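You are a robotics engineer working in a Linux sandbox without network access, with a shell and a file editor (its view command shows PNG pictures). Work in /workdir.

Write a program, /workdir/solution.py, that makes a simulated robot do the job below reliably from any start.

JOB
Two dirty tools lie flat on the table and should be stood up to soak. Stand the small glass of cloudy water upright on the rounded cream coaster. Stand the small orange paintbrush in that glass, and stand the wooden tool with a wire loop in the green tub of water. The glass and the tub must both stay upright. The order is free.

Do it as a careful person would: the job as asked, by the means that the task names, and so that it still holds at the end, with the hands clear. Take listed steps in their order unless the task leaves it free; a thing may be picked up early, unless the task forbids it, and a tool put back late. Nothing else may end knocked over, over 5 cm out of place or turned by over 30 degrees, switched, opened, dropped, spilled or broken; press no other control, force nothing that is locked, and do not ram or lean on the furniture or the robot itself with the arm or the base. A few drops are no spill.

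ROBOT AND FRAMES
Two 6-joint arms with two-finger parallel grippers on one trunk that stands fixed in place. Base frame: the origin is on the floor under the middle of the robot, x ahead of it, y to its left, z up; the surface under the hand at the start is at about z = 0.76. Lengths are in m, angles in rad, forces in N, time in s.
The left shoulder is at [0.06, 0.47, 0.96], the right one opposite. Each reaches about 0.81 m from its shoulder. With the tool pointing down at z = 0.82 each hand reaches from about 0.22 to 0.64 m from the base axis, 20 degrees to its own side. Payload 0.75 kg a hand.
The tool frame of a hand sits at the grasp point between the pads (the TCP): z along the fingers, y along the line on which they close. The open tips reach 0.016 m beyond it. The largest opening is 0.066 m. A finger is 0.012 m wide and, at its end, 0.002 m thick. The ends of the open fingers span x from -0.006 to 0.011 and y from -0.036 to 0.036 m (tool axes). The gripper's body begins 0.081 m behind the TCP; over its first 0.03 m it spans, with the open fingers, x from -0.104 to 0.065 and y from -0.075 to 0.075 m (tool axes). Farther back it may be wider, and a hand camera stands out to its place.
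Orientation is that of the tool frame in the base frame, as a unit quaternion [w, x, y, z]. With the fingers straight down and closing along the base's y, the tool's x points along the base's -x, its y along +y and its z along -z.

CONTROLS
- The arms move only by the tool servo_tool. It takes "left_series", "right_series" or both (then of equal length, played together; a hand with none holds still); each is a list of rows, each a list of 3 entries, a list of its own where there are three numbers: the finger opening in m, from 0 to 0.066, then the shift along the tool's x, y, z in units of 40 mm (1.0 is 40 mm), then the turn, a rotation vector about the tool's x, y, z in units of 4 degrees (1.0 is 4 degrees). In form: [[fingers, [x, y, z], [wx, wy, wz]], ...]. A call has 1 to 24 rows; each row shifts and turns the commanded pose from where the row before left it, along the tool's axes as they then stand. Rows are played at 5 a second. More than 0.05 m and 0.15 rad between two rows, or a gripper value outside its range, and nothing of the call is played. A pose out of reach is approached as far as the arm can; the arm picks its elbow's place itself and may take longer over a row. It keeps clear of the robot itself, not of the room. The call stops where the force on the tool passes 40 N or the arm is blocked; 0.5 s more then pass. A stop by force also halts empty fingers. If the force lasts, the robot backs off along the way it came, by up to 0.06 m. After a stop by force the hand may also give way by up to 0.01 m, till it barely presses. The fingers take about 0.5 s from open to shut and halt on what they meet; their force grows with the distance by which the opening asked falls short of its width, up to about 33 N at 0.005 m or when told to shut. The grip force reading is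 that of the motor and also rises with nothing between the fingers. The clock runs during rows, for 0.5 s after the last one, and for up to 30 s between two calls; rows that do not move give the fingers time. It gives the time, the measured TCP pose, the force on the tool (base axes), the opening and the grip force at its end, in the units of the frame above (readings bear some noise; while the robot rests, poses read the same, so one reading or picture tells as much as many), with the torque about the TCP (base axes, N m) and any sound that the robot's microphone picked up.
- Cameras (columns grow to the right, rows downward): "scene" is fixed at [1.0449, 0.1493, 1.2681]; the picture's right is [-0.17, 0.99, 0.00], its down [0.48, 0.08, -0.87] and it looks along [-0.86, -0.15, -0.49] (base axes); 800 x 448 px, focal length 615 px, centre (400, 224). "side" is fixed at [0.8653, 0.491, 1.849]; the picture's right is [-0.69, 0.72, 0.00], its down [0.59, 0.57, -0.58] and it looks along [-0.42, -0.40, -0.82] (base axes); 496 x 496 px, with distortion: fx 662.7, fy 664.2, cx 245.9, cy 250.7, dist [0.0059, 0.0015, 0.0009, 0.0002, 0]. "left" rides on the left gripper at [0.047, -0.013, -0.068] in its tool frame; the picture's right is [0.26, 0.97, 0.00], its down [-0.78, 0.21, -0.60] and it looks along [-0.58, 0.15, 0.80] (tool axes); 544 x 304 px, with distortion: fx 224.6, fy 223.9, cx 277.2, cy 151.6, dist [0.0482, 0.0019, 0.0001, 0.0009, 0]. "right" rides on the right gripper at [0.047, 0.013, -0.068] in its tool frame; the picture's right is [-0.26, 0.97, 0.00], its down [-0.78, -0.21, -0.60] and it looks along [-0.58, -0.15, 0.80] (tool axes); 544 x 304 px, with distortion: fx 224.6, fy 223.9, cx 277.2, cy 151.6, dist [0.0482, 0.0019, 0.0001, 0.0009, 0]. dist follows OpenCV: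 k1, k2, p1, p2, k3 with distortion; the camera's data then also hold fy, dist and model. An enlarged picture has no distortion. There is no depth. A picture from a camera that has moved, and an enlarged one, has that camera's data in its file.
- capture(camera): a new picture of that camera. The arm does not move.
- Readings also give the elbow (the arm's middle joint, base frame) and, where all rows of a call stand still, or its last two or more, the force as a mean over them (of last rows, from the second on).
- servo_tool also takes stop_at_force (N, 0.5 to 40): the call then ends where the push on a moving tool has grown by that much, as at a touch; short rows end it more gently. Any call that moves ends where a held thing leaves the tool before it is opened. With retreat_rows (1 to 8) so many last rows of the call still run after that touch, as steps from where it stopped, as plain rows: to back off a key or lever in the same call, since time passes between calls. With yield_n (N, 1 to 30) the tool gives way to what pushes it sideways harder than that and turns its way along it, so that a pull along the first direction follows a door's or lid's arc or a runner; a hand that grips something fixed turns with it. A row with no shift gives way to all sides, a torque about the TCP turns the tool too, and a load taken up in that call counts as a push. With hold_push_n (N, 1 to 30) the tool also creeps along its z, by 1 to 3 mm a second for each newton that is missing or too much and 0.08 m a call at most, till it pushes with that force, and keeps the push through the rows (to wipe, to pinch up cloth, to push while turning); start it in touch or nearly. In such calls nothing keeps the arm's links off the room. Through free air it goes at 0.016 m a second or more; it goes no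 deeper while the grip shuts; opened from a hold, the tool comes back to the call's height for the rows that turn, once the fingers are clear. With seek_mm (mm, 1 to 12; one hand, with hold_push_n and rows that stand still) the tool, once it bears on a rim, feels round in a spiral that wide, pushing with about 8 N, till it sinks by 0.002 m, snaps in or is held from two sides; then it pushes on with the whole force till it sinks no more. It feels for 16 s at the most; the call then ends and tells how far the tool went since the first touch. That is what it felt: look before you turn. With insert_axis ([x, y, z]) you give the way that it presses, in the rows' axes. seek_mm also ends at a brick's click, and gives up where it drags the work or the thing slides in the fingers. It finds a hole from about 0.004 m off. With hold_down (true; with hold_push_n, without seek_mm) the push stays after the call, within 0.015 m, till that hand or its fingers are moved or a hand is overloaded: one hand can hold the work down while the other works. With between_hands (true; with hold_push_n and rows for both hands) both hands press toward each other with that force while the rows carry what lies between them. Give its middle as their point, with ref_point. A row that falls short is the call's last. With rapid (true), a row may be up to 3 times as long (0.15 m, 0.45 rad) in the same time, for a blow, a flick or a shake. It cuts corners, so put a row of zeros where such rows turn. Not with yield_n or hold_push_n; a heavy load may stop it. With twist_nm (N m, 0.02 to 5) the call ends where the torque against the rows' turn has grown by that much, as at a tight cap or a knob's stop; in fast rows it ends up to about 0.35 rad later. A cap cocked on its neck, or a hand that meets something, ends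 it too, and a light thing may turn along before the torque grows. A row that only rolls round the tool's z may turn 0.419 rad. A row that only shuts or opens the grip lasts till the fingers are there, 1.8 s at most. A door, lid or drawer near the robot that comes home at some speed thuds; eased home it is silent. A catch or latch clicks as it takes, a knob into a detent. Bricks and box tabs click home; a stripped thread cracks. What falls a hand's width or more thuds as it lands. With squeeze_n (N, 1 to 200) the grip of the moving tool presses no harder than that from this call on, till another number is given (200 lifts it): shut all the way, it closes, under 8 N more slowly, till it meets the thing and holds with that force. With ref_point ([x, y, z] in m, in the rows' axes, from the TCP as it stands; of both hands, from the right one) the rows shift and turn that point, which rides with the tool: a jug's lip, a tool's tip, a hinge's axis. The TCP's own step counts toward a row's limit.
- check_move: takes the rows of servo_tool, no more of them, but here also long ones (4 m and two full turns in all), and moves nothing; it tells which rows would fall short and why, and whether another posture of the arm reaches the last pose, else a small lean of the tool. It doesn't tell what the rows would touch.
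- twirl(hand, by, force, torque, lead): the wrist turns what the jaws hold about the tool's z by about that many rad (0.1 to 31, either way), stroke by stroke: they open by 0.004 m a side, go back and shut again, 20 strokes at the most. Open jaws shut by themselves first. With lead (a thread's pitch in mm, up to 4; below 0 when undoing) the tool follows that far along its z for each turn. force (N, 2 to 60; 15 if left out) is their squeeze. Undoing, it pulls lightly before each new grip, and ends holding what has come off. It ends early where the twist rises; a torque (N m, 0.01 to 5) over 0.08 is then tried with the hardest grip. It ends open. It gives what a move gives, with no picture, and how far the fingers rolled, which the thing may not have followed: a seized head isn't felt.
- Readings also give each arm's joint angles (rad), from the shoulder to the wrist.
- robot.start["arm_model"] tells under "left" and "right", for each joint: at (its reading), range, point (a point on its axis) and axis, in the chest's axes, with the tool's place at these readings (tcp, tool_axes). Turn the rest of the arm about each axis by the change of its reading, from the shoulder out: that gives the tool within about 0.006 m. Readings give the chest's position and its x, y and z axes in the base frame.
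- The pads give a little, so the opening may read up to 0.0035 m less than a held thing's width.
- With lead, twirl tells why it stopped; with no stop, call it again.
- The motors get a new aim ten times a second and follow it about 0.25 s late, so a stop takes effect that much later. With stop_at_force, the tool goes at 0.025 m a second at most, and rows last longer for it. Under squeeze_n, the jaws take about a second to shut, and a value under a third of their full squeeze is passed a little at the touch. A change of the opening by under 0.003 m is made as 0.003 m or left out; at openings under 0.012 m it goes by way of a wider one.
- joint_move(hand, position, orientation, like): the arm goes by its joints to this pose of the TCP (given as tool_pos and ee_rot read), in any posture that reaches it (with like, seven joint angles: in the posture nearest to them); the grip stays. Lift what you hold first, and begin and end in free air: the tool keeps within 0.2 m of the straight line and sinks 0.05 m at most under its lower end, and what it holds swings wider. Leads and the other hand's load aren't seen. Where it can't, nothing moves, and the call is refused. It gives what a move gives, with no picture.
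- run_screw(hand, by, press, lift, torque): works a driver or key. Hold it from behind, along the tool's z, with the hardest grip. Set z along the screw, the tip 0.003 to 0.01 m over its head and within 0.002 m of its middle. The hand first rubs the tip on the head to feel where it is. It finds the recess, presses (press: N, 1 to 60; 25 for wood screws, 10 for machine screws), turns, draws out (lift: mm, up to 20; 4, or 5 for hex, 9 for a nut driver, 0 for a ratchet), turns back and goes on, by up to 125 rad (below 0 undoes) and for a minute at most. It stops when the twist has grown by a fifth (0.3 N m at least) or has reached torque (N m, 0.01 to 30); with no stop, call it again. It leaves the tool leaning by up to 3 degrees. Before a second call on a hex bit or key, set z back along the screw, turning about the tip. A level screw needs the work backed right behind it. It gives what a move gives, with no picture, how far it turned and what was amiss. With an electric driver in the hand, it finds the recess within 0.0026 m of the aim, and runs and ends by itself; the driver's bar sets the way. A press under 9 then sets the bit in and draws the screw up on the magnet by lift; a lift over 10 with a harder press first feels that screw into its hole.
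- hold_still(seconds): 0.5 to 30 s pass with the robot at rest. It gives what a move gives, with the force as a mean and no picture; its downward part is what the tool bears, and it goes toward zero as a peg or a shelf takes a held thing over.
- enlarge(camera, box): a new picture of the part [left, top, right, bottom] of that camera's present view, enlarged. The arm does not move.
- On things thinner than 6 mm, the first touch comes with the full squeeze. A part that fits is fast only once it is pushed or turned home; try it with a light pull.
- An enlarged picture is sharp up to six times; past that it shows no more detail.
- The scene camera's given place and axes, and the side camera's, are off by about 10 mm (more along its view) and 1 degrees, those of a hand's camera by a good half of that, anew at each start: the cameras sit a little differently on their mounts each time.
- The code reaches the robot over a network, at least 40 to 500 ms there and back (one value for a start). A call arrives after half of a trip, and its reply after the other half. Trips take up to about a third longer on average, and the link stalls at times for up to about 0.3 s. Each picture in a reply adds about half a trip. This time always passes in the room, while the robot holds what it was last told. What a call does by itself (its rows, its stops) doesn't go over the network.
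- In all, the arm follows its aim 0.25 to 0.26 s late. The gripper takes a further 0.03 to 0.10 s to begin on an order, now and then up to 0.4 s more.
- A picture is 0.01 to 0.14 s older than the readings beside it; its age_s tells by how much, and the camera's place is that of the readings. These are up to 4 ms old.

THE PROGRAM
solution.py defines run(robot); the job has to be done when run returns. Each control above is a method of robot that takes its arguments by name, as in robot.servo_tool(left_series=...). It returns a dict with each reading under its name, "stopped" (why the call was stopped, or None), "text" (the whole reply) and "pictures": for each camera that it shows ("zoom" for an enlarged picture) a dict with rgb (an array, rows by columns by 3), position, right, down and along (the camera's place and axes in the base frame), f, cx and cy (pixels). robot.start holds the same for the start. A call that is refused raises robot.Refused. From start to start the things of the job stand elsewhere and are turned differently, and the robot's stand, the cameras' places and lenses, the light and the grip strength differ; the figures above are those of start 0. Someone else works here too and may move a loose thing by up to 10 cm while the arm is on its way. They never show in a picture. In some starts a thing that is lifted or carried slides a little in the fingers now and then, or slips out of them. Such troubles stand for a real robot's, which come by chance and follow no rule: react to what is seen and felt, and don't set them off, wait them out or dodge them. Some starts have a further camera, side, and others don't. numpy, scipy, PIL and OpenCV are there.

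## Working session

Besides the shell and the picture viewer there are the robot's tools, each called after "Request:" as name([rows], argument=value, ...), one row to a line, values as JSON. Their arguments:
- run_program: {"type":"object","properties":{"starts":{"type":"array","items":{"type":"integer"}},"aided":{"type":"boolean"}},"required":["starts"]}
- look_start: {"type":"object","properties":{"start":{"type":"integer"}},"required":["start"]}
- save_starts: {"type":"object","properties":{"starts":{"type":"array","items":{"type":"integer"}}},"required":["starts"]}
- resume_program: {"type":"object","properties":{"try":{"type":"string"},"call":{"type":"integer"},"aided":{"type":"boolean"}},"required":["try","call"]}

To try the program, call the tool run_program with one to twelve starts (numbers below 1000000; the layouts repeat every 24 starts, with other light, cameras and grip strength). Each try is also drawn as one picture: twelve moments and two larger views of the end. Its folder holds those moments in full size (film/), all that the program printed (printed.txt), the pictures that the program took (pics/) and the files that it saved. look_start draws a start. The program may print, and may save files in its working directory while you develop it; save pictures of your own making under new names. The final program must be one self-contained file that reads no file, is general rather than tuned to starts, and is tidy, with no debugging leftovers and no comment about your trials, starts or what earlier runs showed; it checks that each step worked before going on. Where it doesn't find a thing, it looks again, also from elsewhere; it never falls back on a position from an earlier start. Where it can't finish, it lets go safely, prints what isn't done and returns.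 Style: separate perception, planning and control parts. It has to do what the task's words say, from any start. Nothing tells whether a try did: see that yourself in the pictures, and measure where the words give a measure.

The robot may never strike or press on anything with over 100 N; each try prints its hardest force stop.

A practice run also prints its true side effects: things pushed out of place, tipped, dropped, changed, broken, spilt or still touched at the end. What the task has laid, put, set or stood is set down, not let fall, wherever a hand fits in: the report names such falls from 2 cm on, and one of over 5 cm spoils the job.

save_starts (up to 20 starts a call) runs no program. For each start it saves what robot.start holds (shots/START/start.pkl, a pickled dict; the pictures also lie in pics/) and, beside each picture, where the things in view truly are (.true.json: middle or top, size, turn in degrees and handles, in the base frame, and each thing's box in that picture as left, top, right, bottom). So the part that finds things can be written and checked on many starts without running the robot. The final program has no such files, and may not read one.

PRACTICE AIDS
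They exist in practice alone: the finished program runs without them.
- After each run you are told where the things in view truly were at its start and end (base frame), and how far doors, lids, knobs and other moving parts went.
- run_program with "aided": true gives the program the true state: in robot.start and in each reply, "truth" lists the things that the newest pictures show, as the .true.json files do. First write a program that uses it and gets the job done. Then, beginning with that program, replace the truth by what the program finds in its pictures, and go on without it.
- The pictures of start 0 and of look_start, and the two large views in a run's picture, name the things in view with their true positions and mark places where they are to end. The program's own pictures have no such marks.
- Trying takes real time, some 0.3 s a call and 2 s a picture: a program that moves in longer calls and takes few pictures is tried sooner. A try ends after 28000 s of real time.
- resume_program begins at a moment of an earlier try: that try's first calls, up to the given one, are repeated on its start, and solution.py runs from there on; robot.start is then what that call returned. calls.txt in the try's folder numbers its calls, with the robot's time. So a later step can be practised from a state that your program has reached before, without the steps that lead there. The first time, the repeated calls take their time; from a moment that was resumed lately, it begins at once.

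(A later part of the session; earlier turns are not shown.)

```bash
cd /workdir/dev; ls; ls /workdir; cat n.sh; cat m2.py; ./n.sh 016_start129 'MOVE|LET|STOP|lower|touched|gripped|way|plan' 80
```

```text
a1.py
a2.py
a3.py
a4.py
a5.py
a6.py
a7.py
a8.py
b1.py
b2.py
b3.py
b4.py
build.sh
c1.py
c2.py
check.py
clutter3.pkl
common.py
d1.py
d2.py
d3.py
d4.py
det.pkl
e1.py
e2.py
e3.py
e4.py
e5.py
e6.py
ed.py
explib.py
j1.py
j2.py
joints.pkl
kin0.pkl
kin2.pkl
kin4.pkl
lib.py
m1.py
m2.py
mat.pkl
n.sh
neg.pkl
p1.py
p2.py
parts
parts_before_wiring
recorder.py
stub.py
vals.py
dev
pics
runs
shots
solution.py
start0
view
#!/bin/bash
# n.sh run [grep pattern] : compact notes
grep -E "${2:-.}" /workdir/runs/$1/notes.txt | sed 's/  */ /g; s/\[ /[/g; s/ \]/]/g' | cut -c1-130 | head -${3:-45}
from lib import *
import sys
D=loadrun(sys.argv[1]); a,b=int(sys.argv[2]),int(sys.argv[3])
def stance(p):
    az=np.arctan2(-p[0,1],p[1,1]); return np.r_[p[:3,3],az,np.arctan2(p[:3,2]@heading(az),-p[2,2])]
for n,name,k,r in D['events']:
    if a<=n<=b:
        side=[x for x in k if 'series' in x][0][:-7]; p,q=st_of(D,r,side); K=D['calib'].kinematics[side]; s=stance(p)
        print(n,side[0],len(k[side+'_series']),fmt(s),q.round(2),'margin %.2f'%K.joints(s)[1],np.round(r[side+'_ft_force']),round(r[side+'_gripper_width']*1e3,1))
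[100 107s] MOVE glass right cost 0.54 (0.544 -0.200 0.797 75 4) grip 0.037
[117 142s] gripped w 41.80 fz 0.00
[125 155s] MOVED round clay coaster [-36. 32. 0.] since 124
[125 155s] MOVED instruction leaflet [-3. 7. 0.] since 124
[125 155s] MOVED clear parts tray [-3. 4. 0.] since 124
[125 155s] MOVED clear plastic film [-1. 4. 0.] since 124
[194 215s] LET_GO <run_path>.Setback: no clear way for the right arm
[205 235s] lower (0.383 -0.123 0.805 75 16) lean 0.80
[207 238s] touched [-0.7 -2.1 0.6] fz 10.70
[207 238s] lowered True off [-0.7 -2.1 0.6] fz 10.70
[231 249s] MOVE glass right cost 0.55 (0.378 -0.122 0.797 75 4) grip 0.037
[248 274s] gripped w 40.60 fz -1.00
[264 290s] lower (0.286 0.013 0.800 60 5) lean 0.94
[267 292s] touched [1.4 3.1 -0.8] fz 12.30
[267 292s] lowered True off [1.4 3.1 -0.8] fz 12.30
[268 295s] MOVED small glass [-3. -3. -1.] since 267
[292 307s] MOVE paint right cost 1.00 (0.477 -0.302 0.777 58 8) grip 0.074
[309 331s] touched [2.4 -1.2 -5.5] fz 15.10
[310 333s] STOPPED stopped in row 6 (right hand): the force on the tool passed its limit at 40 N (the readings are from after the 
[310 333s] LET_GO <run_path>.Setback: the right arm stopped: stopped in row 6 (right hand): the force on the tool passed its limit
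[337 352s] MOVE paint right cost 1.00 (0.473 -0.299 0.777 60 8) grip 0.074
[362 384s] touched [2.2 0.3 -5.4] fz 12.00
[363 387s] gripped w 4.10 fz 12.00
[378 406s] lower (0.265 0.031 0.844 -34 -56) lean 20.00
[379 409s] MOVED small glass [-5. 3. 1.] since 378
[386 412s] lowered True off [-0.9 1. -1.7] fz -3.60
[387 416s] MOVED small paintbrush [1. 0. -5.] since 386
[411 430s] MOVE glass left cost 0.75 (0.274 0.018 0.805 -30 4) grip 0.037
[429 457s] gripped w 42.20 fz 0.00
[430 460s] MOVED small paintbrush [0. 0. 28.] since 429
[435 463s] MOVED small paintbrush [14. -3. -7.] since 434
[442 468s] MOVED small paintbrush [3. 2. -2.] since 441
[442 468s] lower (0.290 0.018 0.801 -15 4) lean 1.58
[443 469s] MOVED small paintbrush [-3. 0. -15.] since 442
[450 475s] touched [0.8 -1.1 -0.2] fz 14.50
[450 475s] lowered True off [0.8 -1.1 -0.2] fz 14.50
[474 488s] MOVE wire right cost 2.61 (0.263 -0.315 0.777 4 -8) grip 0.114
[498 518s] touched [0.8 0.9 -5.4] fz 13.50
[499 520s] STOPPED stopped in row 4 (right hand): the force on the tool passed its limit at 40 N (the readings are from after the 
[499 520s] LET_GO <run_path>.Setback: the right arm stopped: stopped in row 4 (right hand): the force on the tool passed its limit
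[523 531s] MOVE wire right cost 2.59 (0.264 -0.324 0.777 5 -8) grip 0.114
[544 558s] touched [0.9 1.6 -5.2] fz 13.40
[545 560s] STOPPED stopped in row 5 (right hand): the force on the tool passed its limit at 40 N (the readings are from after the 
[545 560s] LET_GO <run_path>.Setback: the right arm stopped: stopped in row 5 (right hand): the force on the tool passed its limit
[594 585s] MOVE wire right cost 2.66 (0.268 -0.331 0.777 3 -8) grip 0.114
[616 619s] touched [3.5 1.5 -5.2] fz 17.60
[617 642s] gripped w 10.60 fz 17.70
[634 663s] lower (0.583 0.095 0.862 -122 -67) lean 32.00
[642 670s] lowered True off [-5.2 -1.6 -12.6] fz 12.70
[643 674s] MOVED wire loop tool [-3. -6. -6.] since 642
```

```bash
cd /workdir/dev; wc -l parts/*; cat parts/60_control.py
```

```text
   27 parts/00_header.py
  158 parts/10_geometry.py
  103 parts/15_bodies.py
  258 parts/20_pictures.py
   50 parts/30_evidence.py
  188 parts/32_finding.py
   50 parts/35_clutter.py
   44 parts/38_scene.py
  273 parts/50_planning.py
  155 parts/60_control.py
  256 parts/70_job.py
 1562 total
# =============================================================================
# Control
# =============================================================================

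class Arm:
    """Moves one arm through true stances, allowing for its calibration and friction."""

    # How far a joint's aim must lead it to move it toward larger or smaller angles.
    LEAD_UP = np.array([0.002, 0.009, 0.007, 0.003, 0.002, 0.004])
    LEAD_DOWN = np.array([-0.001, -0.020, -0.007, -0.005, -0.007, -0.002])
    ROWS_PER_CALL = 24

    def __init__(self, rig, side):
        self.rig, self.side = rig, side
        self.kinematics = rig.kinematics[side]
        self.opening = WIDE_OPEN
        self.aim = self.readings

    @property
    def readings(self):
        return np.array(self.rig.reply[f"{self.side}_joint angles"])[Kinematics.REAL_JOINTS]

    @property
    def pose(self):
        return self.rig.calibration.tool_pose(self.side, self.readings)

    @property
    def stance(self):
        pose = self.pose
        azimuth = np.arctan2(-pose[0, 1], pose[1, 1])
        tilt = np.arctan2(pose[:3, 2] @ heading(azimuth), -pose[2, 2])
        return self.kinematics.unwound([*pose[:3, 3], azimuth, tilt])

    @property
    def width(self):
        return self.rig.reply[f"{self.side}_gripper_width"]

    @property
    def support(self):
        """The upward force on the hand, with the joints' friction in it."""
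        return self.rig.reply[f"{self.side}_ft_force"][2]

    def follow(self, route, pace=1.0, opening=None):
        """Goes through the stances of `route` in turn, easing in and out."""
        self.opening = self.opening if opening is None else opening
        corners = np.array([self.stance, *self.kinematics.unwound(route)])
        legs = np.diff(corners, axis=0)
        rows = np.maximum(np.linalg.norm(legs[:, :3], axis=1) / 0.022,
                          np.linalg.norm(legs[:, 3:], axis=1) / 0.085) / pace
        reached = np.r_[0, np.cumsum(rows + 1e-9)]
        calls = int(np.ceil(reached[-1] / (self.ROWS_PER_CALL - 4)))
        length = reached[-1] / calls
        count = int(np.ceil(length)) + (3 if length > 2 else 1)
        speeds = np.minimum(np.minimum(np.arange(count) + 1, count - np.arange(count)), 2.5)
        for call in range(calls):
            marks = length * (call + np.cumsum(speeds) / speeds.sum())
            stances = np.stack([np.interp(marks, reached, column) for column in corners.T], 1)
            self._play(self._aims(stances))

    def settle(self, stance, tolerance=0.002):
        """Corrects what friction left of the way to `stance`."""
        for _ in range(3):
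            if np.linalg.norm(self.pose[:3, 3] - stance[:3]) < tolerance:
                return
            self._play(self._aims([stance]) * 2)

    def touch_down(self, stance):
        """Goes to just over `stance`, and on down by small steps until the hand or its load bears lightly."""
        self.follow([shifted(stance, 0.008 * UP)], pace=0.4)
        heights, free = [], 4.0
        for _ in range(20):
            now = self.stance
            heights.append(now[2] - stance[2])
            stalled = len(heights) > 3 and heights[-4] - heights[-1] < 0.0004
            if heights[-1] < -0.006 or self.support > free + (4 if heights[-1] < 0.005 else 10) or stalled and heights[-1] < 0.002:
                break
            if heights[-1] > 0.004:
                free = np.clip(self.support, free, 7.0)
            wanted = (now + stance) / 2
            wanted[2] = now[2] - 0.0015
            self._play(self._aims([wanted]))
        if heights[-1] > 0.006:
            raise Setback(f"the {self.side} hand bears on something before it is down")

    def rest(self):
        """Takes the pull off the joints, so that the arm doesn't creep on."""
        self._play([self.readings + (self.LEAD_UP + self.LEAD_DOWN) / 2])

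    def grip(self, opening, steps):
        """Moves the jaws gently to an opening, and gives them time to get there."""
        self._play([self.aim] * (steps + 2), np.r_[np.linspace(self.width, opening, steps + 1)[1:], opening, opening])
        self.opening = opening

    def _aims(self, stances):
        """Joint aims that bring the tool to each stance despite the joints' friction."""
        at, aims = self.readings, []
        lead = self.aim - at
        for wanted in self.rig.calibration.readings_for(self.side, stances):
            up, down = wanted - at > 0.0008, wanted - at < -0.0008
            lead = np.where(up, np.maximum(lead, self.LEAD_UP), lead)
            lead = np.where(down, np.minimum(lead, self.LEAD_DOWN), lead)
            lead = np.clip(lead, 2 * self.LEAD_DOWN - 0.01, 2 * self.LEAD_UP + 0.01)
            at = np.where(up | down, wanted, at)
            aims.append(wanted + lead)
        return aims

    def _play(self, aims, openings=None):
        rows, before = [], self.kinematics.pose(self.aim)
        openings = np.full(len(aims), self.opening) if openings is None else openings.clip(0, WIDE_OPEN)
        for aim, opening in zip(aims, openings):
            after = self.kinematics.pose(aim)
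            step = pose_change(np.eye(4), np.linalg.inv(before) @ after)
            rows.append([float(opening), (step[:3] / 0.04).tolist(), (np.degrees(step[3:]) / 4).tolist()])
            before = after
        reply = self.rig.reply = self.rig.call("servo_tool", **{f"{self.side}_series": rows})
        self.aim = self.readings if reply["stopped"] else aims[-1]
        if reply["stopped"]:
            raise Setback(f"the {self.side} arm stopped: {reply['stopped']}")


class Rig:
    """The robot: its two arms, its cameras and their calibration."""

    def __init__(self, robot):
        self.robot, self.reply = robot, robot.start
        self.lenses = robot.start["pictures"]
        self.kinematics = {side: Kinematics(robot.start["arm_model"][side], robot.start["chest position"])
                           for side in SIDES}
        self.calibration = Calibration(self.kinematics, self.lenses)
        self.arms = {side: Arm(self, side) for side in SIDES}
        self.mounts = {side: np.linalg.inv(self.arms[side].pose) @ told_pose(self.lenses[side]) for side in SIDES}

    def call(self, control, **arguments):
        try:
            return getattr(self.robot, control)(**arguments)
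        except self.robot.Refused as refusal:
            raise Setback(f"a call was refused: {refusal}") from None

    def look(self, cameras, points, detail):
        """A view from each camera that can see some of the points, enlarged to about
        `detail` pixels per metre."""
        joints = {side: arm.readings for side, arm in self.arms.items()}
        openings = {side: arm.width for side, arm in self.arms.items()}
        views = []
        for camera in cameras:
            lens = self.lenses[camera]
            told = (self.kinematics[camera].pose(joints[camera]) @ self.mounts[camera]
                    if camera in SIDES else told_pose(lens))
            to_camera = np.linalg.inv(self.calibration.camera_pose(camera, told, joints))
            boxes, depth = zoom_boxes(lens, carry(to_camera, points), detail)
            tiles = [self.call("enlarge", camera=camera, box=box)["pictures"]["zoom"] for box in boxes]
            if tiles:
                views.append(View(camera, tiles, depth, joints, openings))
                self.calibration.place(views[-1])
        return views
```

```bash
cd /workdir/dev; cat parts/70_job.py
```

```text
# =============================================================================
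# The job
# =============================================================================

class Job:
    """Looks, plans and moves one thing at a time until everything is at its goal."""

    # Between them, these show all of the table from many sides and turn every joint.
    LOOKOUTS = [(0.28, 0.10, 1.02, 10, -14), (0.41, 0.10, 1.02, 25, -5), (0.50, 0.10, 0.99, -20, 18),
                (0.46, 0.12, 0.98, -120, 12), (0.44, 0.14, 1.00, -175, -15), (0.30, 0.08, 0.99, -85, -8),
                (0.36, 0.20, 0.98, -55, 28)]
    TABLE = lattice(np.linspace(0.2, 0.74, 19), np.linspace(-0.38, 0.32, 24), [TABLE_Z])
    MOST_MOVES = 14

    def __init__(self, robot):
        self.rig = Rig(robot)
        self.arms, self.cameras = self.rig.arms, list(self.rig.lenses)
        self.scene, self.hold = None, None

    def run(self):
        try:
            self.survey()
            for _ in range(self.MOST_MOVES):
                choice = self.choose()
                if choice is None:
                    break
                self.move(*choice)
        except Setback as setback:
            print(f"Giving up: {setback}.")
        for kind in self.scene.left_to_do() if self.scene else GOALS:
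            print(f"Not done: the {kind.name} was not seen standing on or in the {GOALS[kind].name}.")

    def move(self, visit, relayed):
        """Takes one thing a stage toward its goal, and looks at the outcome."""
        try:
            self.take(visit)
            self.leave(visit.side, relayed)
        except Setback as setback:
            print(f"Trying again: {setback}.")
            self.let_go(visit.side)
        self.go_home(visit.side)
        self.check()

    # ----- knowing where things are

    def survey(self):
        """Calibrates the robot on the table and finds the things and the clutter."""
        for side, arm in self.arms.items():
            arm.follow([HOMES[side]], opening=WIDE_OPEN)
            arm.rest()
        for shift in ([0, 0, 0], [-0.02, 0.02, 0.01], [0.01, -0.02, -0.01]):
            views = self.rig.look([camera for camera in self.rig.lenses if camera not in SIDES], self.TABLE, 1700)
            for side, arm in self.arms.items():
                for lookout in self.LOOKOUTS:
                    arm.follow([shifted(stance_of(side, *lookout), shift)])
                    arm.rest()
                    views += self.rig.look([side], self.TABLE, 1200)
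                arm.follow([HOMES[side]])
                arm.rest()
            agreeing = self.rig.calibration.fit(views)
            if all(agreeing.count(side) > len(self.LOOKOUTS) / 2 for side in SIDES):
                self.cameras = [camera for camera in self.rig.lenses if camera in agreeing]
                self.scene = Scene([view for view in views if view.camera in self.cameras])
                if not self.scene.lost:
                    return
        if not self.scene:
            raise Setback("the cameras could not be calibrated")

    def glance(self, things):
        """Close views of the places of some things, from every camera."""
        points = padded(np.concatenate([thing.surface() for thing in things]), 0.025)
        return self.rig.look(self.cameras, points, 1800)

    def check(self):
        """Looks whether the things are where they should be, and searches for those that aren't."""
        for kind in sorted(self.scene.things, key=KINDS.index):
            self.scene.update([kind], self.glance([self.scene.things[kind]]))
        self.search(SIDES)

    def search(self, free_sides):
        """Looks all over the table for what is lost: from where the cameras are, and
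        then from the lookouts of the hands that are free."""
        if not self.scene.lost:
            return
        views = self.rig.look(self.cameras, self.TABLE, 1400)
        self.scene.update(self.scene.lost, views, anywhere=True)
        for side in free_sides:
            if self.scene.lost:
                for lookout in self.LOOKOUTS:
                    with suppress(Setback):
                        self.travel(side, stance_of(side, *lookout), WIDE_OPEN)
                        views += self.rig.look([side], self.TABLE, 1200)
                self.go_home(side)
                self.scene.update(self.scene.lost, views, anywhere=True)

    def is_holding(self, side):
        """Whether the jaws stand as wide as the thing that they should hold."""
        return bool(self.hold) and 0.6 * self.hold.kind.radius < self.arms[side].width < 2 * self.hold.kind.radius + 0.005

    def feel(self, side):
        if not self.is_holding(side):
            raise Setback(f"the {self.hold.kind.name} is not in the {side} hand")

    def watch_hold(self, side, kinds=()):
        """Measures how the held thing sits in the hand, and where some other things are."""
        self.feel(side)
        pose = self.arms[side].pose
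        views = self.glance([self.hold.carried(pose)] + [self.scene.things[kind] for kind in kinds])
        self.hold = self.scene.measure_hold(self.hold, pose, views)
        self.scene.update(kinds, views)

    # ----- deciding

    def planner(self):
        stances = {side: arm.stance for side, arm in self.arms.items()}
        return Planner(self.rig.kinematics, self.scene.clutter, self.scene.things, stances)

    def choose(self):
        """The next pick: the glass before the tools, the easier tool first."""
        choices = []
        for kind in filter(self.scene.is_known, self.scene.left_to_do()):
            if kind in TOOLS and self.scene.things[kind].is_standing:
                continue
            visit, relayed = self.planner().transfer(kind)
            if visit and kind is GLASS:
                return visit, relayed
            if visit:
                choices.append((visit, relayed))
        return min(choices, key=lambda choice: choice[0].cost, default=None)

    # ----- moving

    def travel(self, side, goal, opening, hold=None):
        arm = self.arms[side]
        route = self.planner().route(side, goal, arm.width if hold else opening, hold)
        if route is None:
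            raise Setback(f"no clear way for the {side} arm")
        arm.follow(route, pace=0.45 if hold and hold.kind is GLASS else 0.9, opening=opening)
        arm.rest()

    def go_home(self, side):
        arm, home = self.arms[side], HOMES[side]
        route = self.planner().route(side, home, arm.opening)
        arm.follow([shifted(arm.stance, 0.1 * UP), home] if route is None else route)
        arm.grip(WIDE_OPEN, steps=1)
        arm.rest()

    def take(self, visit):
        """Picks a thing up."""
        side, kind, arm = visit.side, visit.hold.kind, self.arms[visit.side]
        self.travel(side, visit.stances[0], opening_for(kind))
        visit = self.aim_again(visit)
        before, at, _ = visit.stances
        arm.follow([at + (before - at) * (0.65 if kind is GLASS else 0.35)], pace=0.4)
        arm.rest()
        visit = self.aim_again(visit)
        _, at, raised = visit.stances
        if kind is GLASS:
            arm.follow([at], pace=0.4)
            arm.settle(at)
        else:
            arm.touch_down(at)
        self.hold = visit.hold
        arm.grip(0.0, steps=6)
        self.feel(side)
        arm.follow([raised], pace=0.3)
        arm.settle(raised, 0.005)
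        self.watch_hold(side)

    def aim_again(self, visit):
        """The same pick, aimed at where the thing is now seen."""
        kind = visit.hold.kind
        self.scene.update([kind], self.glance([self.scene.things[kind]]))
        again = self.planner().pick(visit.side, visit.hold, visit)
        if kind in self.scene.lost or np.isinf(again.cost) or effort(visit.stances[1], again.stances[1]) > 0.015:
            raise Setback(f"the {kind.name} is not where it was")
        return again

    def leave(self, side, on_table):
        """Brings the held thing to its goal, or to a stop on the table, and lets go."""
        arm = self.arms[side]
        for _ in range(3):
            above, at, after = self.line_up(side, on_table)
            if self.lower(side, at, on_table):
                self.release(side)
                arm.follow([after], pace=0.4)
                return
            arm.follow([above], pace=0.3)
        raise Setback(f"the {self.hold.kind.name} does not go into its place")

    def line_up(self, side, on_table):
        """Carries the held thing to over its place, as both are seen from there.
        Gives the stances for leaving it."""
        kind, arm, visit = self.hold.kind, self.arms[side], None
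        for _ in range(6):
            plan = self.planner().set_down if on_table else self.planner().delivery
            last, visit = visit, plan(side, self.hold, visit)
            if np.isinf(visit.cost):
                raise Setback(f"no place for the {kind.name}")
            if last and effort(last.stances[0], visit.stances[0]) < 0.02:
                arm.follow(visit.stances[:1], pace=0.3)
                arm.settle(visit.stances[0])
                return visit.stances
            self.travel(side, visit.stances[0], 0.0, self.hold)
            self.watch_hold(side, [] if on_table else [GOALS[kind]])
            if not on_table and not self.scene.is_known(kind):
                self.search([other(side)])
                # A coaster that shows nowhere else is hidden under the glass.
                if kind in TOOLS and not self.scene.is_known(kind):
                    raise Setback(f"the {GOALS[kind].name} is not to be seen")
        raise Setback(f"the {kind.name} does not line up with its place")

    def lower(self, side, stance, on_table):
        """Lowers the held thing into its place. Tells whether it may be let go there."""
        kind, arm = self.hold.kind, self.arms[side]
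        try:
            if on_table or kind is GLASS:
                arm.touch_down(stance)
                return True
            arm.follow([stance], pace=0.25)
            arm.settle(stance)
        except Setback:
            self.feel(side)
            return False
        self.watch_hold(side, [GOALS[kind]])
        self.search([])
        return self.scene.is_over_goal(kind)

    def release(self, side):
        arm, kind = self.arms[side], self.hold.kind
        self.scene.things[kind], self.hold = self.hold.carried(arm.pose), None
        arm.grip(opening_for(kind), steps=5)

    def let_go(self, side):
        """Sets down what the hand still holds, if need be right where it is, and draws the open hand back."""
        arm = self.arms[side]
        if self.is_holding(side):
            try:
                arm.follow([shifted(arm.stance, 0.03 * UP)], pace=0.3)
                return self.leave(side, on_table=True)
            except Setback:
                if self.is_holding(side):
                    self.lower_in_place(side)
        if self.hold:
            self.release(side)
        arm.follow([shifted(arm.stance, -Planner.BACK_OFF * arm.pose[:3, 2])], pace=0.5)

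    def lower_in_place(self, side):
        arm = self.arms[side]
        lowest = carry(arm.pose, np.concatenate([self.hold.surface(), *finger_points(arm.width, 0.02)]))[:, 2].min()
        with suppress(Setback):
            arm.touch_down(shifted(arm.stance, (TABLE_Z - lowest) * UP))


def run(robot):
    Job(robot).run()
```

```bash
cd /workdir/dev; cat parts/50_planning.py
```

```text
# =============================================================================
# Planning
# =============================================================================
# A placing is (x, y, z, azimuth, lean): where a thing's base is, and how far its
# axis leans from upright toward the azimuth. A hold is a Thing in the tool frame.

def stance_of(side, x, y, z, azimuth, tilt):
    """A stance given for the left arm, in degrees, or its mirror image for the right."""
    mirror = 1 if side == "left" else -1
    return np.array([x, mirror * y, z, mirror * np.radians(azimuth), np.radians(tilt)])


AZIMUTHS = np.radians(np.arange(0, 360, 15))
# Out of the way, with the camera on the table.
HOMES = {side: stance_of(side, 0.33, 0.38, 1.06, -72, 33) for side in SIDES}


@dataclass
class Visit:
    """The stances of a hand before, at and after taking or leaving a thing."""
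    side: str
    hold: Thing
    stances: np.ndarray
    cost: float


def opening_for(kind):
    """How far the jaws open round a thing."""
    return min(2 * kind.radius + 0.024, WIDE_OPEN)


def holds_of(kind):
    """The ways to take a thing off the table, each with its drawback."""
    if kind is GLASS:
        choices = [(0.0, tilt, 0.006, (tilt / 1.2) ** 2) for tilt in np.radians(np.arange(-10, 61, 7))]
    else:
        # A lying tool is pinched with the fingertips on the table, the better the more upright they stand.
        choices = [(lean, tilt, FINGERTIP + (FINGERTIP_HALF_WIDTH * abs(np.sin(tilt)) - kind.radius) / np.cos(tilt),
                    0.007 / kind.radius * (tilt / 0.8) ** 2)
                   for lean in (np.pi / 2, -np.pi / 2) for tilt in np.radians(np.arange(-32, 49, 8))]
    for grip in kind.grips:
        for lean, tilt, depth, drawback in choices:
            axis = -np.array([np.sin(lean + tilt), 0, np.cos(lean + tilt)])
            yield Thing(kind, depth * UP - grip * axis, axis), drawback


def placings_of(thing):
    """The placings that describe a thing as it stands or lies."""
    if thing.kind is GLASS:
        turns = lattice(AZIMUTHS, [0.0])
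    else:
        azimuth = np.arctan2(thing.axis[1], thing.axis[0])
        turns = np.array([(azimuth, np.pi / 2), (azimuth + np.pi, -np.pi / 2)])
    return np.c_[np.tile(thing.base, (len(turns), 1)), turns]


def placings_at_goal(kind, goal):
    """The placings in which a thing may be let go at its goal, and their drawbacks.
    A tool is left with its dirty end just over the vessel's floor and its handle
    just off the rim; it rests best with that end a little beyond the middle."""
    if kind is GLASS:
        return placings_of(Thing(kind, goal.at(goal.kind.length), UP)), 0.0
    gap, vessel = 0.003, goal.kind
    azimuth, lean = lattice(AZIMUTHS, np.radians(np.r_[-44:-10:3, 11:45:3])).T
    beyond = ((vessel.length - vessel.floor - gap) * np.tan(abs(lean))
              + (kind.radius + gap) / np.cos(lean) - (vessel.radius - WALL))
    bases = goal.at(vessel.floor + gap) - (np.sign(lean) * beyond)[:, None] * heading(azimuth)
    share = beyond / vessel.foot_radius
    usable = (share > -0.35) & (share < 0.45)
    return np.c_[bases, azimuth, lean][usable], 6 * (share[usable] - 0.15) ** 2


def stances_for(hold, placings):
    """The stances that put a held thing into these placings, also if it sits askew in the jaws."""
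    stances, (x, skew, z) = np.array(placings, float), hold.axis
    lean = np.copysign(np.arccos(np.clip(np.cos(stances[..., 4]) / np.hypot(x, z), -1, 1)), stances[..., 4])
    if hold.kind is not GLASS:
        stances[..., 3] -= np.arctan(skew / (np.hypot(x, z) * np.sin(lean) + 1e-9))
    stances[..., 4] = wrap(np.arctan2(-x, -z) - lean)
    stances[..., :3] -= stance_axes(stances) @ hold.base
    return stances


def shifted(stances, shift):
    return stances + np.concatenate([shift, np.zeros(np.shape(shift)[:-1] + (2,))], -1)


def effort(starts, ends):
    """How far stances lie apart, a radian of turn counting as 0.15 m."""
    return np.linalg.norm((ends - starts) * [1, 1, 1, 0.15, 0.15], axis=-1)


class Planner:
    """Chooses holds, stances and routes for the things and arms as they are now."""

    BACK_OFF = 0.06
    LEAST_MARGIN = 0.02     # to the joints' limits

    def __init__(self, kinematics, clutter, things, stances):
        self.kinematics, self.clutter, self.things, self.stances = kinematics, clutter, things, stances
        self.body = np.concatenate(body_points(0.018))
        self.limbs = {}
        for side, stance in stances.items():
            elbow, wrist, _ = kinematics[side].chain(kinematics[side].joints(stance)[0])
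            self.limbs[side] = [Thing.between(elbow, wrist, LINK_RADIUS), Thing.between(wrist, stance[:3], 0.08)]

    def strain(self, side, stances, opening, load=None, touched=(), least_margin=LEAST_MARGIN):
        """A cost for each stance that grows near the joints' limits and near obstacles,
        and is infinite where the stance is impossible."""
        margin = self.kinematics[side].joints(stances)[1]
        able = margin > least_margin
        fingers = np.concatenate(finger_points(opening, 0.014))
        parts = np.concatenate([fingers, self.body] + ([load.surface()] if load else []))
        points = stances[able][:, None, :3] + parts @ np.swapaxes(stance_axes(stances[able]), 1, 2)
        room = self.clutter.distance(points)
        first = len(fingers) if touched else 0
        room[:, first:] = np.minimum(room, points[..., 2] - TABLE_Z)[:, first:]
        for thing in list(self.things.values()) + self.limbs[other(side)]:
            if not (load and (thing.kind is load.kind or thing.is_standing and GOALS.get(thing.kind) is load.kind)):
                first = len(fingers) if thing.kind in touched else 0
                room[:, first:] = np.minimum(room[:, first:], thing.distance(points[:, first:]))
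        room = room.min(1, initial=1.0)
        cost = np.full(margin.shape, np.inf)
        cost[able] = np.where(room > 0.003, 2 * np.maximum(1 - margin[able] / 0.33, 0) ** 2
                              + 3 * np.maximum(1 - room / 0.025, 0) ** 2, np.inf)
        return cost

    def _visits(self, side, hold, placings, rise):
        """For each placing: the stance with the empty hand backed off, at the thing,
        and with the thing raised; and the cost of the three."""
        kind = hold.kind
        at = self.kinematics[side].unwound(stances_for(hold, placings))
        stances = np.stack([shifted(at, -self.BACK_OFF * stance_axes(at)[..., 2]), at, shifted(at, rise * UP)], 1)
        cost = np.where(self.kinematics[side].joints(stances)[1].min(1) > 0.04, 0.3 * at[:, 4] ** 2, np.inf)
        for index, weight, load in ((1, 1.0, None), (0, 0.3, None), (2, 0.3, hold)):
            able = np.isfinite(cost)
            cost[able] += weight * self.strain(side, stances[able, index], opening_for(kind), load, [kind])
        return stances, cost

    def _best(self, side, hold, stances, costs, like):
        """The cheapest visit. One like a visit already begun is preferred."""
        costs = costs + 0.5 * effort(self.stances[side], stances[:, 0])
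        if like:
            costs += 30 * np.minimum(effort(like.stances[1], stances[:, 1]), 0.05)
        return Visit(side, hold, stances[np.argmin(costs)], costs.min())

    def pick(self, side, hold, like=None):
        stances, costs = self._visits(side, hold, placings_of(self.things[hold.kind]), lift_for(hold.kind))
        return self._best(side, hold, stances, costs, like)

    def delivery(self, side, hold, like=None):
        goal = self.things[GOALS[hold.kind]]
        placings, drawbacks = placings_at_goal(hold.kind, goal)
        rise = lift_for(GLASS) - goal.kind.length if hold.kind is GLASS else goal.kind.length + 0.015
        stances, costs = self._visits(side, hold, placings, rise)
        return self._best(side, hold, stances[:, ::-1], costs + drawbacks, like)

    def _room_at(self, points, ignored):
        """How far points on the table are from its edge, from clutter and from the things not ignored."""
        rooms = [thing.distance(points) for thing in self.things.values() if thing.kind not in ignored]
        return np.min([self.clutter.room_at(points), *rooms], 0)

    def _free_placings(self, kind):
        """Placings on the bare table, as spots by ways of describing each, with drawbacks."""
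        spots = np.c_[lattice(np.arange(0.26, 0.58, 0.03), np.arange(-0.21, 0.22, 0.03), [TABLE_Z])]
        if kind is GLASS:
            things = [Thing(kind, spot, UP) for spot in spots]
        else:
            things = [Thing(kind, spot + kind.radius * UP - axis * kind.length / 2, axis)
                      for spot in spots for axis in heading(AZIMUTHS)]
        points = np.array([thing.at(np.linspace(0, kind.length, 9)) for thing in things])
        room = self._room_at(points, [kind]).min(1) - kind.radius
        usable = np.flatnonzero(room > 0.015)
        return (np.array([placings_of(things[index]) for index in usable]),
                np.maximum(1 - room[usable] / 0.05, 0) ** 2)

    def set_down(self, side, hold, like=None):
        """A visit that leaves the held thing on the table, if possible where one of
        the arms can take it on to its goal."""
        kind = hold.kind
        placings, drawbacks = self._free_placings(kind)
        if not len(placings):
            return Visit(side, hold, None, np.inf)
        flat = placings.reshape(-1, 5)
        onward = np.full(len(placings), 100.0)
        later = Planner(self.kinematics, self.clutter, self.things, HOMES)
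        for visit in later._deliveries(kind):
            costs = later._visits(visit.side, visit.hold, flat, lift_for(kind))[1]
            onward = np.minimum(onward, visit.cost + costs.reshape(len(placings), -1).min(1))
        stances, costs = self._visits(side, hold, flat, lift_for(kind))
        return self._best(side, hold, stances[:, ::-1], costs + np.repeat(drawbacks + onward, placings.shape[1]), like)

    def _deliveries(self, kind, most=5):
        """The easiest deliveries of a thing, whatever its present place."""
        visits = []
        for hold, drawback in holds_of(kind) if GOALS[kind] in self.things else ():
            for side in SIDES:
                visits.append(self.delivery(side, hold))
                visits[-1].cost += drawback
        return sorted((visit for visit in visits if np.isfinite(visit.cost)), key=lambda visit: visit.cost)[:most]

    def transfer(self, kind):
        """The pick that starts a thing's best way to its goal, and whether that way
        leads through a stop on the table. Its cost is that of the whole way."""
        options, relay_cost = [], 2.0 if kind is GLASS else 1.4
        for hold, drawback in holds_of(kind):
            for side in SIDES:
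                visit = self.pick(side, hold)
                visit.cost += drawback
                if np.isfinite(visit.cost):
                    options.append((visit.cost + self.delivery(side, hold).cost, False, visit))
        if min((cost for cost, _, _ in options), default=0) > relay_cost + 1.0:
            for side in SIDES:
                visits = [visit for _, _, visit in options if visit.side == side]
                if visits:
                    visit = min(visits, key=lambda visit: visit.cost)
                    options.append((visit.cost + self.set_down(side, visit.hold).cost + relay_cost, True, visit))
        cost, relayed, visit = min(options, key=lambda option: option[0], default=(np.inf, False, None))
        return (replace(visit, cost=cost), relayed) if cost < 100 else (None, False)

    def route(self, side, goal, opening, load=None):
        """Stances that lead the hand clear of everything to `goal`, or None. The
        wrist goes in straight legs, which keeps it in reach. A load is kept low,
        and over the bare table."""
        kinematics = self.kinematics[side]
        ends = np.array([self.stances[side], kinematics.unwound(goal)])
        start, end = shifted(ends, -kinematics.hand * stance_axes(ends)[..., 2])
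        outward = heading(kinematics.bearing((start + end) / 2))
        ways = []
        for rise in (0.0, 0.03, 0.07, 0.12, 0.17):
            height = max(start[2], end[2]) + rise
            for share in (0.0, 0.4, 1.0):
                first, last = (shifted(wrist, share * (height - wrist[2]) * UP) for wrist in (start, end))
                middle = shifted((first + last) / 2, (1 - share) * rise * UP)
                ways += [[start, first, middle + [*(pull * outward + swing * np.cross(UP, outward)), turn, 0], last, end]
                         for pull, swing, turn in lattice([0, -0.06, -0.13, 0.06, 0.12], [0, -0.1, 0.1], [0, -0.8, 0.8])]
        ways = np.array(ways)
        lengths = effort(ways[:, :-1], ways[:, 1:])
        prices = 3 * lengths.sum(1) + (20 if load and load.kind is GLASS else 0) * (ways[:, 2, 2] - end[2])
        # Stances next to the two ends may be as tight as the ends themselves.
        least_margin = min(self.LEAST_MARGIN, kinematics.joints(ends[0])[1] - self.LEAST_MARGIN)
        allowed = np.minimum(self.strain(side, ends, opening, load, (), least_margin), 5.0)
        best, best_price = None, np.inf
        for index in np.argsort(prices):
            if prices[index] >= best_price:
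                break
            reached = np.r_[0, np.cumsum(lengths[index] + 1e-9)]
            marks = np.arange(0.012, reached[-1], 0.012)
            wrists = np.stack([np.interp(marks, reached, column) for column in ways[index].T], 1)
            stances = shifted(wrists, kinematics.hand * stance_axes(wrists)[..., 2])
            price = prices[index] + (self._exposure(stances, load) if load else 0)
            if price >= best_price or kinematics.joints(stances)[1].min(initial=1) <= least_margin:
                continue
            excuse = np.where(marks < 0.04, allowed[0], 0) + np.where(marks > reached[-1] - 0.04, allowed[1], 0)
            price += 2 * (self.strain(side, stances, opening, load, (), least_margin) - excuse).max(initial=0)
            if price < best_price:
                best, best_price = np.r_[stances, ends[1:]], price
        return best

    def _exposure(self, stances, load):
        """A cost for the stances in which a load is over anything but the bare table or its goal."""
        spots = stances[:, :3] + stance_axes(stances) @ load.middle
        spots[:, 2] = TABLE_Z
        return 0.08 * ramp(self._room_at(spots, [load.kind, GOALS[load.kind]]), 0.04, 0.01).sum()


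def lift_for(kind):
    """How far a thing is raised off the table before it is carried."""
    return 0.028 if kind is GLASS else 0.04


def other(side):
    return SIDES[1 - SIDES.index(side)]
```

```bash
cd /workdir/dev; export OMP_NUM_THREADS=1 OPENBLAS_NUM_THREADS=1; ./n.sh 016_start129 '^\[(9[0-9]|1[0-9][0-9]) ' 50; cat recorder.py; ls /workdir/runs/016_start129 /workdir/runs/016_start129/film
```

```text
[100 107s] fit {'scene': 1, 'side': 1, 'left': 7, 'right': 6}
[100 107s] L0 wide tub nv 16 cert 1.88 at [557. 48.2 792.5] err [1. -7.8 0.] 0.00
[100 107s] L1 wide coast nv 16 cert 1.66 at [328.4 -22.1 764.] err [0.4 -2.1 0.] 0.00
[100 107s] L2 wide glass nv 16 cert 2.69 at [544.5 -199.4 785.] err [-3.5 -7.4 0.] 0.00
[100 107s] L3 wide wire nv 16 cert 1.76 at [307.2 -310.6 766.] err [-8.8 -1.6 0.] 1.37
[100 107s] L4 wide paint nv 16 cert 1.91 at [492.3 -275.5 762.7] err [-5.7 -6.5 0.] 1.00
[100 107s] MOVE glass right cost 0.54 (0.544 -0.200 0.797 75 4) grip 0.037
[106 129s] L5 near glass nv 4 cert 2.03 shift [-0.2 0.4 0.] err [-3.8 -7. 0.] 0.00
[112 133s] L6 near glass nv 4 cert 2.04 shift [0.1 0.1 0.] err [-3.6 -6.9 0.] 0.00
[117 142s] gripped w 41.80 fz 0.00
[123 145s] L7 hand glass nv 4 cert 2.78 shift [-1.8 1.8 -5.3] 1.44 err [-3.2 -6.1 0.4] 1.57
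[125 155s] MOVED round clay coaster [-36. 32. 0.] since 124
[125 155s] MOVED instruction leaflet [-3. 7. 0.] since 124
[125 155s] MOVED clear parts tray [-3. 4. 0.] since 124
[125 155s] MOVED clear plastic film [-1. 4. 0.] since 124
[130 155s] L8 hand glass nv 4 cert 2.46 shift [8.1 0.9 14.6] 12.75 err [-1.2 -4. 6.2] 12.54
[130 155s] L9 near coast nv 4 cert 0.92 NONE
[148 155s] L10 wide coast nv 4 cert 0.94 NONE
[194 215s] L11 wide coast nv 11 cert 0.72 NONE
[194 215s] LET_GO <run_path>.Setback: no clear way for the right arm
import pickle as _pickle, time as _time, traceback as _tb
NAMES={'small glass':GLASS,'round clay coaster':COASTER,'small paintbrush':BRUSH,'wire loop tool':LOOP_TOOL,'clay reclaim tub':TUB}
class REC:
    truth={}; looks=[]; events=[]; n=0; t=0; job=None; trace=[]; fits=[]; on=False
NOTES=[]
def note(*a): NOTES.append('[%d %.0fs] '%(REC.n,REC.t)+' '.join(np.array2string(x,precision=1,suppress_small=True,max_line_width=200) if isinstance(x,np.ndarray) else ('%.2f'%x if isinstance(x,(float,np.floating)) else str(x)) for x in a))
def dump(name,x): _pickle.dump(x,open(name,'wb'))
class Recorder:
    def __init__(s,robot):
        s.robot=robot; s.start=robot.start; s.Refused=robot.Refused; s.see(robot.start)
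    def see(s,r):
        for t in r.get('truth',[]):
            old=REC.truth.get(t['name'])
            held=REC.job and (REC.job.hold and NAMES.get(t['name']) is REC.job.hold.kind)
            if old and 'centre' in t and t['name'] not in('used paper towel','lid') and not held and np.linalg.norm(np.subtract(old['centre'],t['centre']))>0.004: note('MOVED',t['name'],(np.subtract(t['centre'],old['centre']))*1e3,'since',old['n'])
            REC.truth[t['name']]=dict(t,n=REC.n)
            if t['name'] in NAMES: REC.trace.append((REC.n,REC.t,t))
    def __getattr__(s,name):
        def f(**k):
            r=getattr(s.robot,name)(**k); REC.n+=1; REC.t=r.get('time',REC.t); s.see(r)
            if r.get('stopped'): note('STOPPED',r['stopped'])
            if name!='enlarge':
                REC.events.append((REC.n,name,k,{a:b for a,b in r.items() if a not in('pictures','truth')}))
                for a in r:
                    if 'sound' in a or 'heard' in a or 'short' in a: note(a,r[a])
            return r
        return f
_vinit=View.__init__
def _vi(self,camera,tiles,depth,joints,openings):
    _vinit(self,camera,tiles,depth,joints,openings)
    self.raw=dict(depth=depth,camera=camera,told=self.told,joints=joints,openings=openings,pics=[(cv2.imencode('.jpg',t['rgb'][...,2::-1],[1,97,cv2.IMWRITE_JPEG_SAMPLING_FACTOR,cv2.IMWRITE_JPEG_SAMPLING_FACTOR_444])[1],lens_matrix(t['f'],t['cx'],t['cy'])) for t in tiles])
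View.__init__=_vi
def pack(views):
    for v in views: v.raw['pose']=v.pose
    return [v.raw for v in views]
def tup(t): return None if t is None else (t.kind.name,t.base.copy(),t.axis.copy())
def true_thing(kind):
    t=[REC.truth.get(n) for n,k in NAMES.items() if k is kind][0]
    if t is None: return None
    c=np.array(t['centre'])
    if kind in TOOLS:
        el=np.radians(np.arange(0,90,0.25)); ext=np.ptp(t['foot_top_z']); w=t['size'][2]; tilt=np.radians(t['tilt'] if t['tilt']<=90 else 180-t['tilt'])
        roll=np.arccos(np.clip(np.cos(tilt)/np.cos(el),0,1)); model=kind.length*np.sin(el)+(w*np.cos(roll)+t['size'][1]*np.sin(roll))*np.cos(el)
        up=np.sin(el[np.argmin(abs(model-ext)+1e3*(el>tilt+0.01))]); up=0 if up<0.03 else up
        ax=-heading(np.radians(t['yaw']))*np.sqrt(1-up*up)+up*UP
        if not up and c[2]<TABLE_Z+kind.radius+0.002: c[2]=TABLE_Z+kind.radius
        return Thing(kind,c-ax*kind.length/2,ax)
    return Thing(kind,np.r_[c[:2],t['foot_top_z'][0]],UP)
def record(what,views,**k): REC.looks.append(dict(what=what,n=REC.n,views=pack(views),truth=dict(REC.truth),**k))
def ang(a,b): return np.degrees(np.arccos(np.clip(a.axis@b.axis,-1,1)))
_cert=Finder.certainty
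def _c(self,thing):
    c=_cert(self,thing); REC.fits.append((c,thing)); return c
Finder.certainty=_c
_find,_fih=find,find_in_hand
def versus(f):
    t=true_thing(f.kind)
    return ['err',(f.middle-t.middle)*1e3,ang(f,t)] if t else []
def find(kind,views,things,anywhere=False):
    REC.fits=[]; f=_find(kind,views,things,anywhere); last=things.get(kind)
    cert=[c for c,x in REC.fits if x is f][0] if f else max([c for c,x in REC.fits],default=0.)
    record('find',views,kind=kind.name,anywhere=anywhere,things=[tup(x) for x in things.values()],found=tup(f),cert=cert)
    note('L%d'%(len(REC.looks)-1),'wide' if anywhere else 'near',kind.name[:5],'nv',len(views),'cert',cert,*((['shift',(f.middle-last.middle)*1e3] if last else ['at',f.middle*1e3])+versus(f) if f else ['NONE']))
    return f
def find_in_hand(hold,pose,views):
    REC.fits=[]; h=_fih(hold,pose,views); record('hand',views,hold=tup(hold),tool=pose,found=tup(h),cert=REC.fits[-1][0])
    note('L%d'%(len(REC.looks)-1),'hand',hold.kind.name[:5],'nv',len(views),'cert',REC.fits[-1][0],*(['shift',(h.middle-hold.middle)*1e3,ang(h,hold)]+versus(h.carried(pose)) if h else ['NONE']))
    return h
def spy(cls,name,before=None,after=None):
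    old=getattr(cls,name)
    def f(self,*a,**k):
        if before: before(self,*a,**k)
        r=old(self,*a,**k)
        if after: after(self,r,*a,**k)
        return r
    setattr(cls,name,f)
def st(s): return '(%.3f %.3f %.3f %.0f %.0f)'%(*s[:3],*np.degrees(s[3:]))
spy(Calibration,'fit',after=lambda s,r,v:note('fit',{c:r.count(c) for c in r}))
spy(Job,'move',before=lambda s,v,rel:note('MOVE',v.hold.kind.name[:5],v.side,'relayed' if rel else '','cost',v.cost,st(v.stances[1]),'grip %.3f'%(-v.hold.base@v.hold.axis)))
spy(Job,'lower',before=lambda s,side,at,t:note('lower',st(at),'lean',np.degrees(np.arccos((stance_axes(at)@s.hold.axis)[2]))),after=lambda s,r,side,at,t:note('lowered',r,'off',(s.arms[side].stance-at)[:3]*1e3,'fz',s.arms[side].support))
spy(Job,'let_go',before=lambda s,side:note('LET_GO',_tb.format_exc().strip().split('\n')[-1]))
spy(Arm,'grip',after=lambda s,r,o,steps:o==0 and note('gripped w',s.width*1e3,'fz',s.support))
spy(Arm,'touch_down',after=lambda s,r,at:note('touched',(s.stance-at)[:3]*1e3,'fz',s.support))
def run(robot):
    job=None
    try:
        job=REC.job=Job(Recorder(robot)); job.run()
    except Exception: print(_tb.format_exc()[-900:])
    finally:
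        note('end',[(n[6:11],t['tilt']) for n,t in REC.truth.items() if n in NAMES]); open('notes.txt','w').write('\n'.join(NOTES)+'\n')
        dump('data.pkl',dict(looks=REC.looks,start=dict(robot.start),values=job.rig.calibration.values,events=REC.events,trace=REC.trace))
/workdir/runs/016_start129:
calls.txt
data.pkl
film
film.png
notes.txt
pics
printed.txt
solution.py

/workdir/runs/016_start129/film:
00_0s.png
01_24s.png
02_60s.png
03_83s.png
04_106s.png
05_155s.png
06_222s.png
07_276s.png
08_344s.png
09_431s.png
10_592s.png
11_700s.png
```

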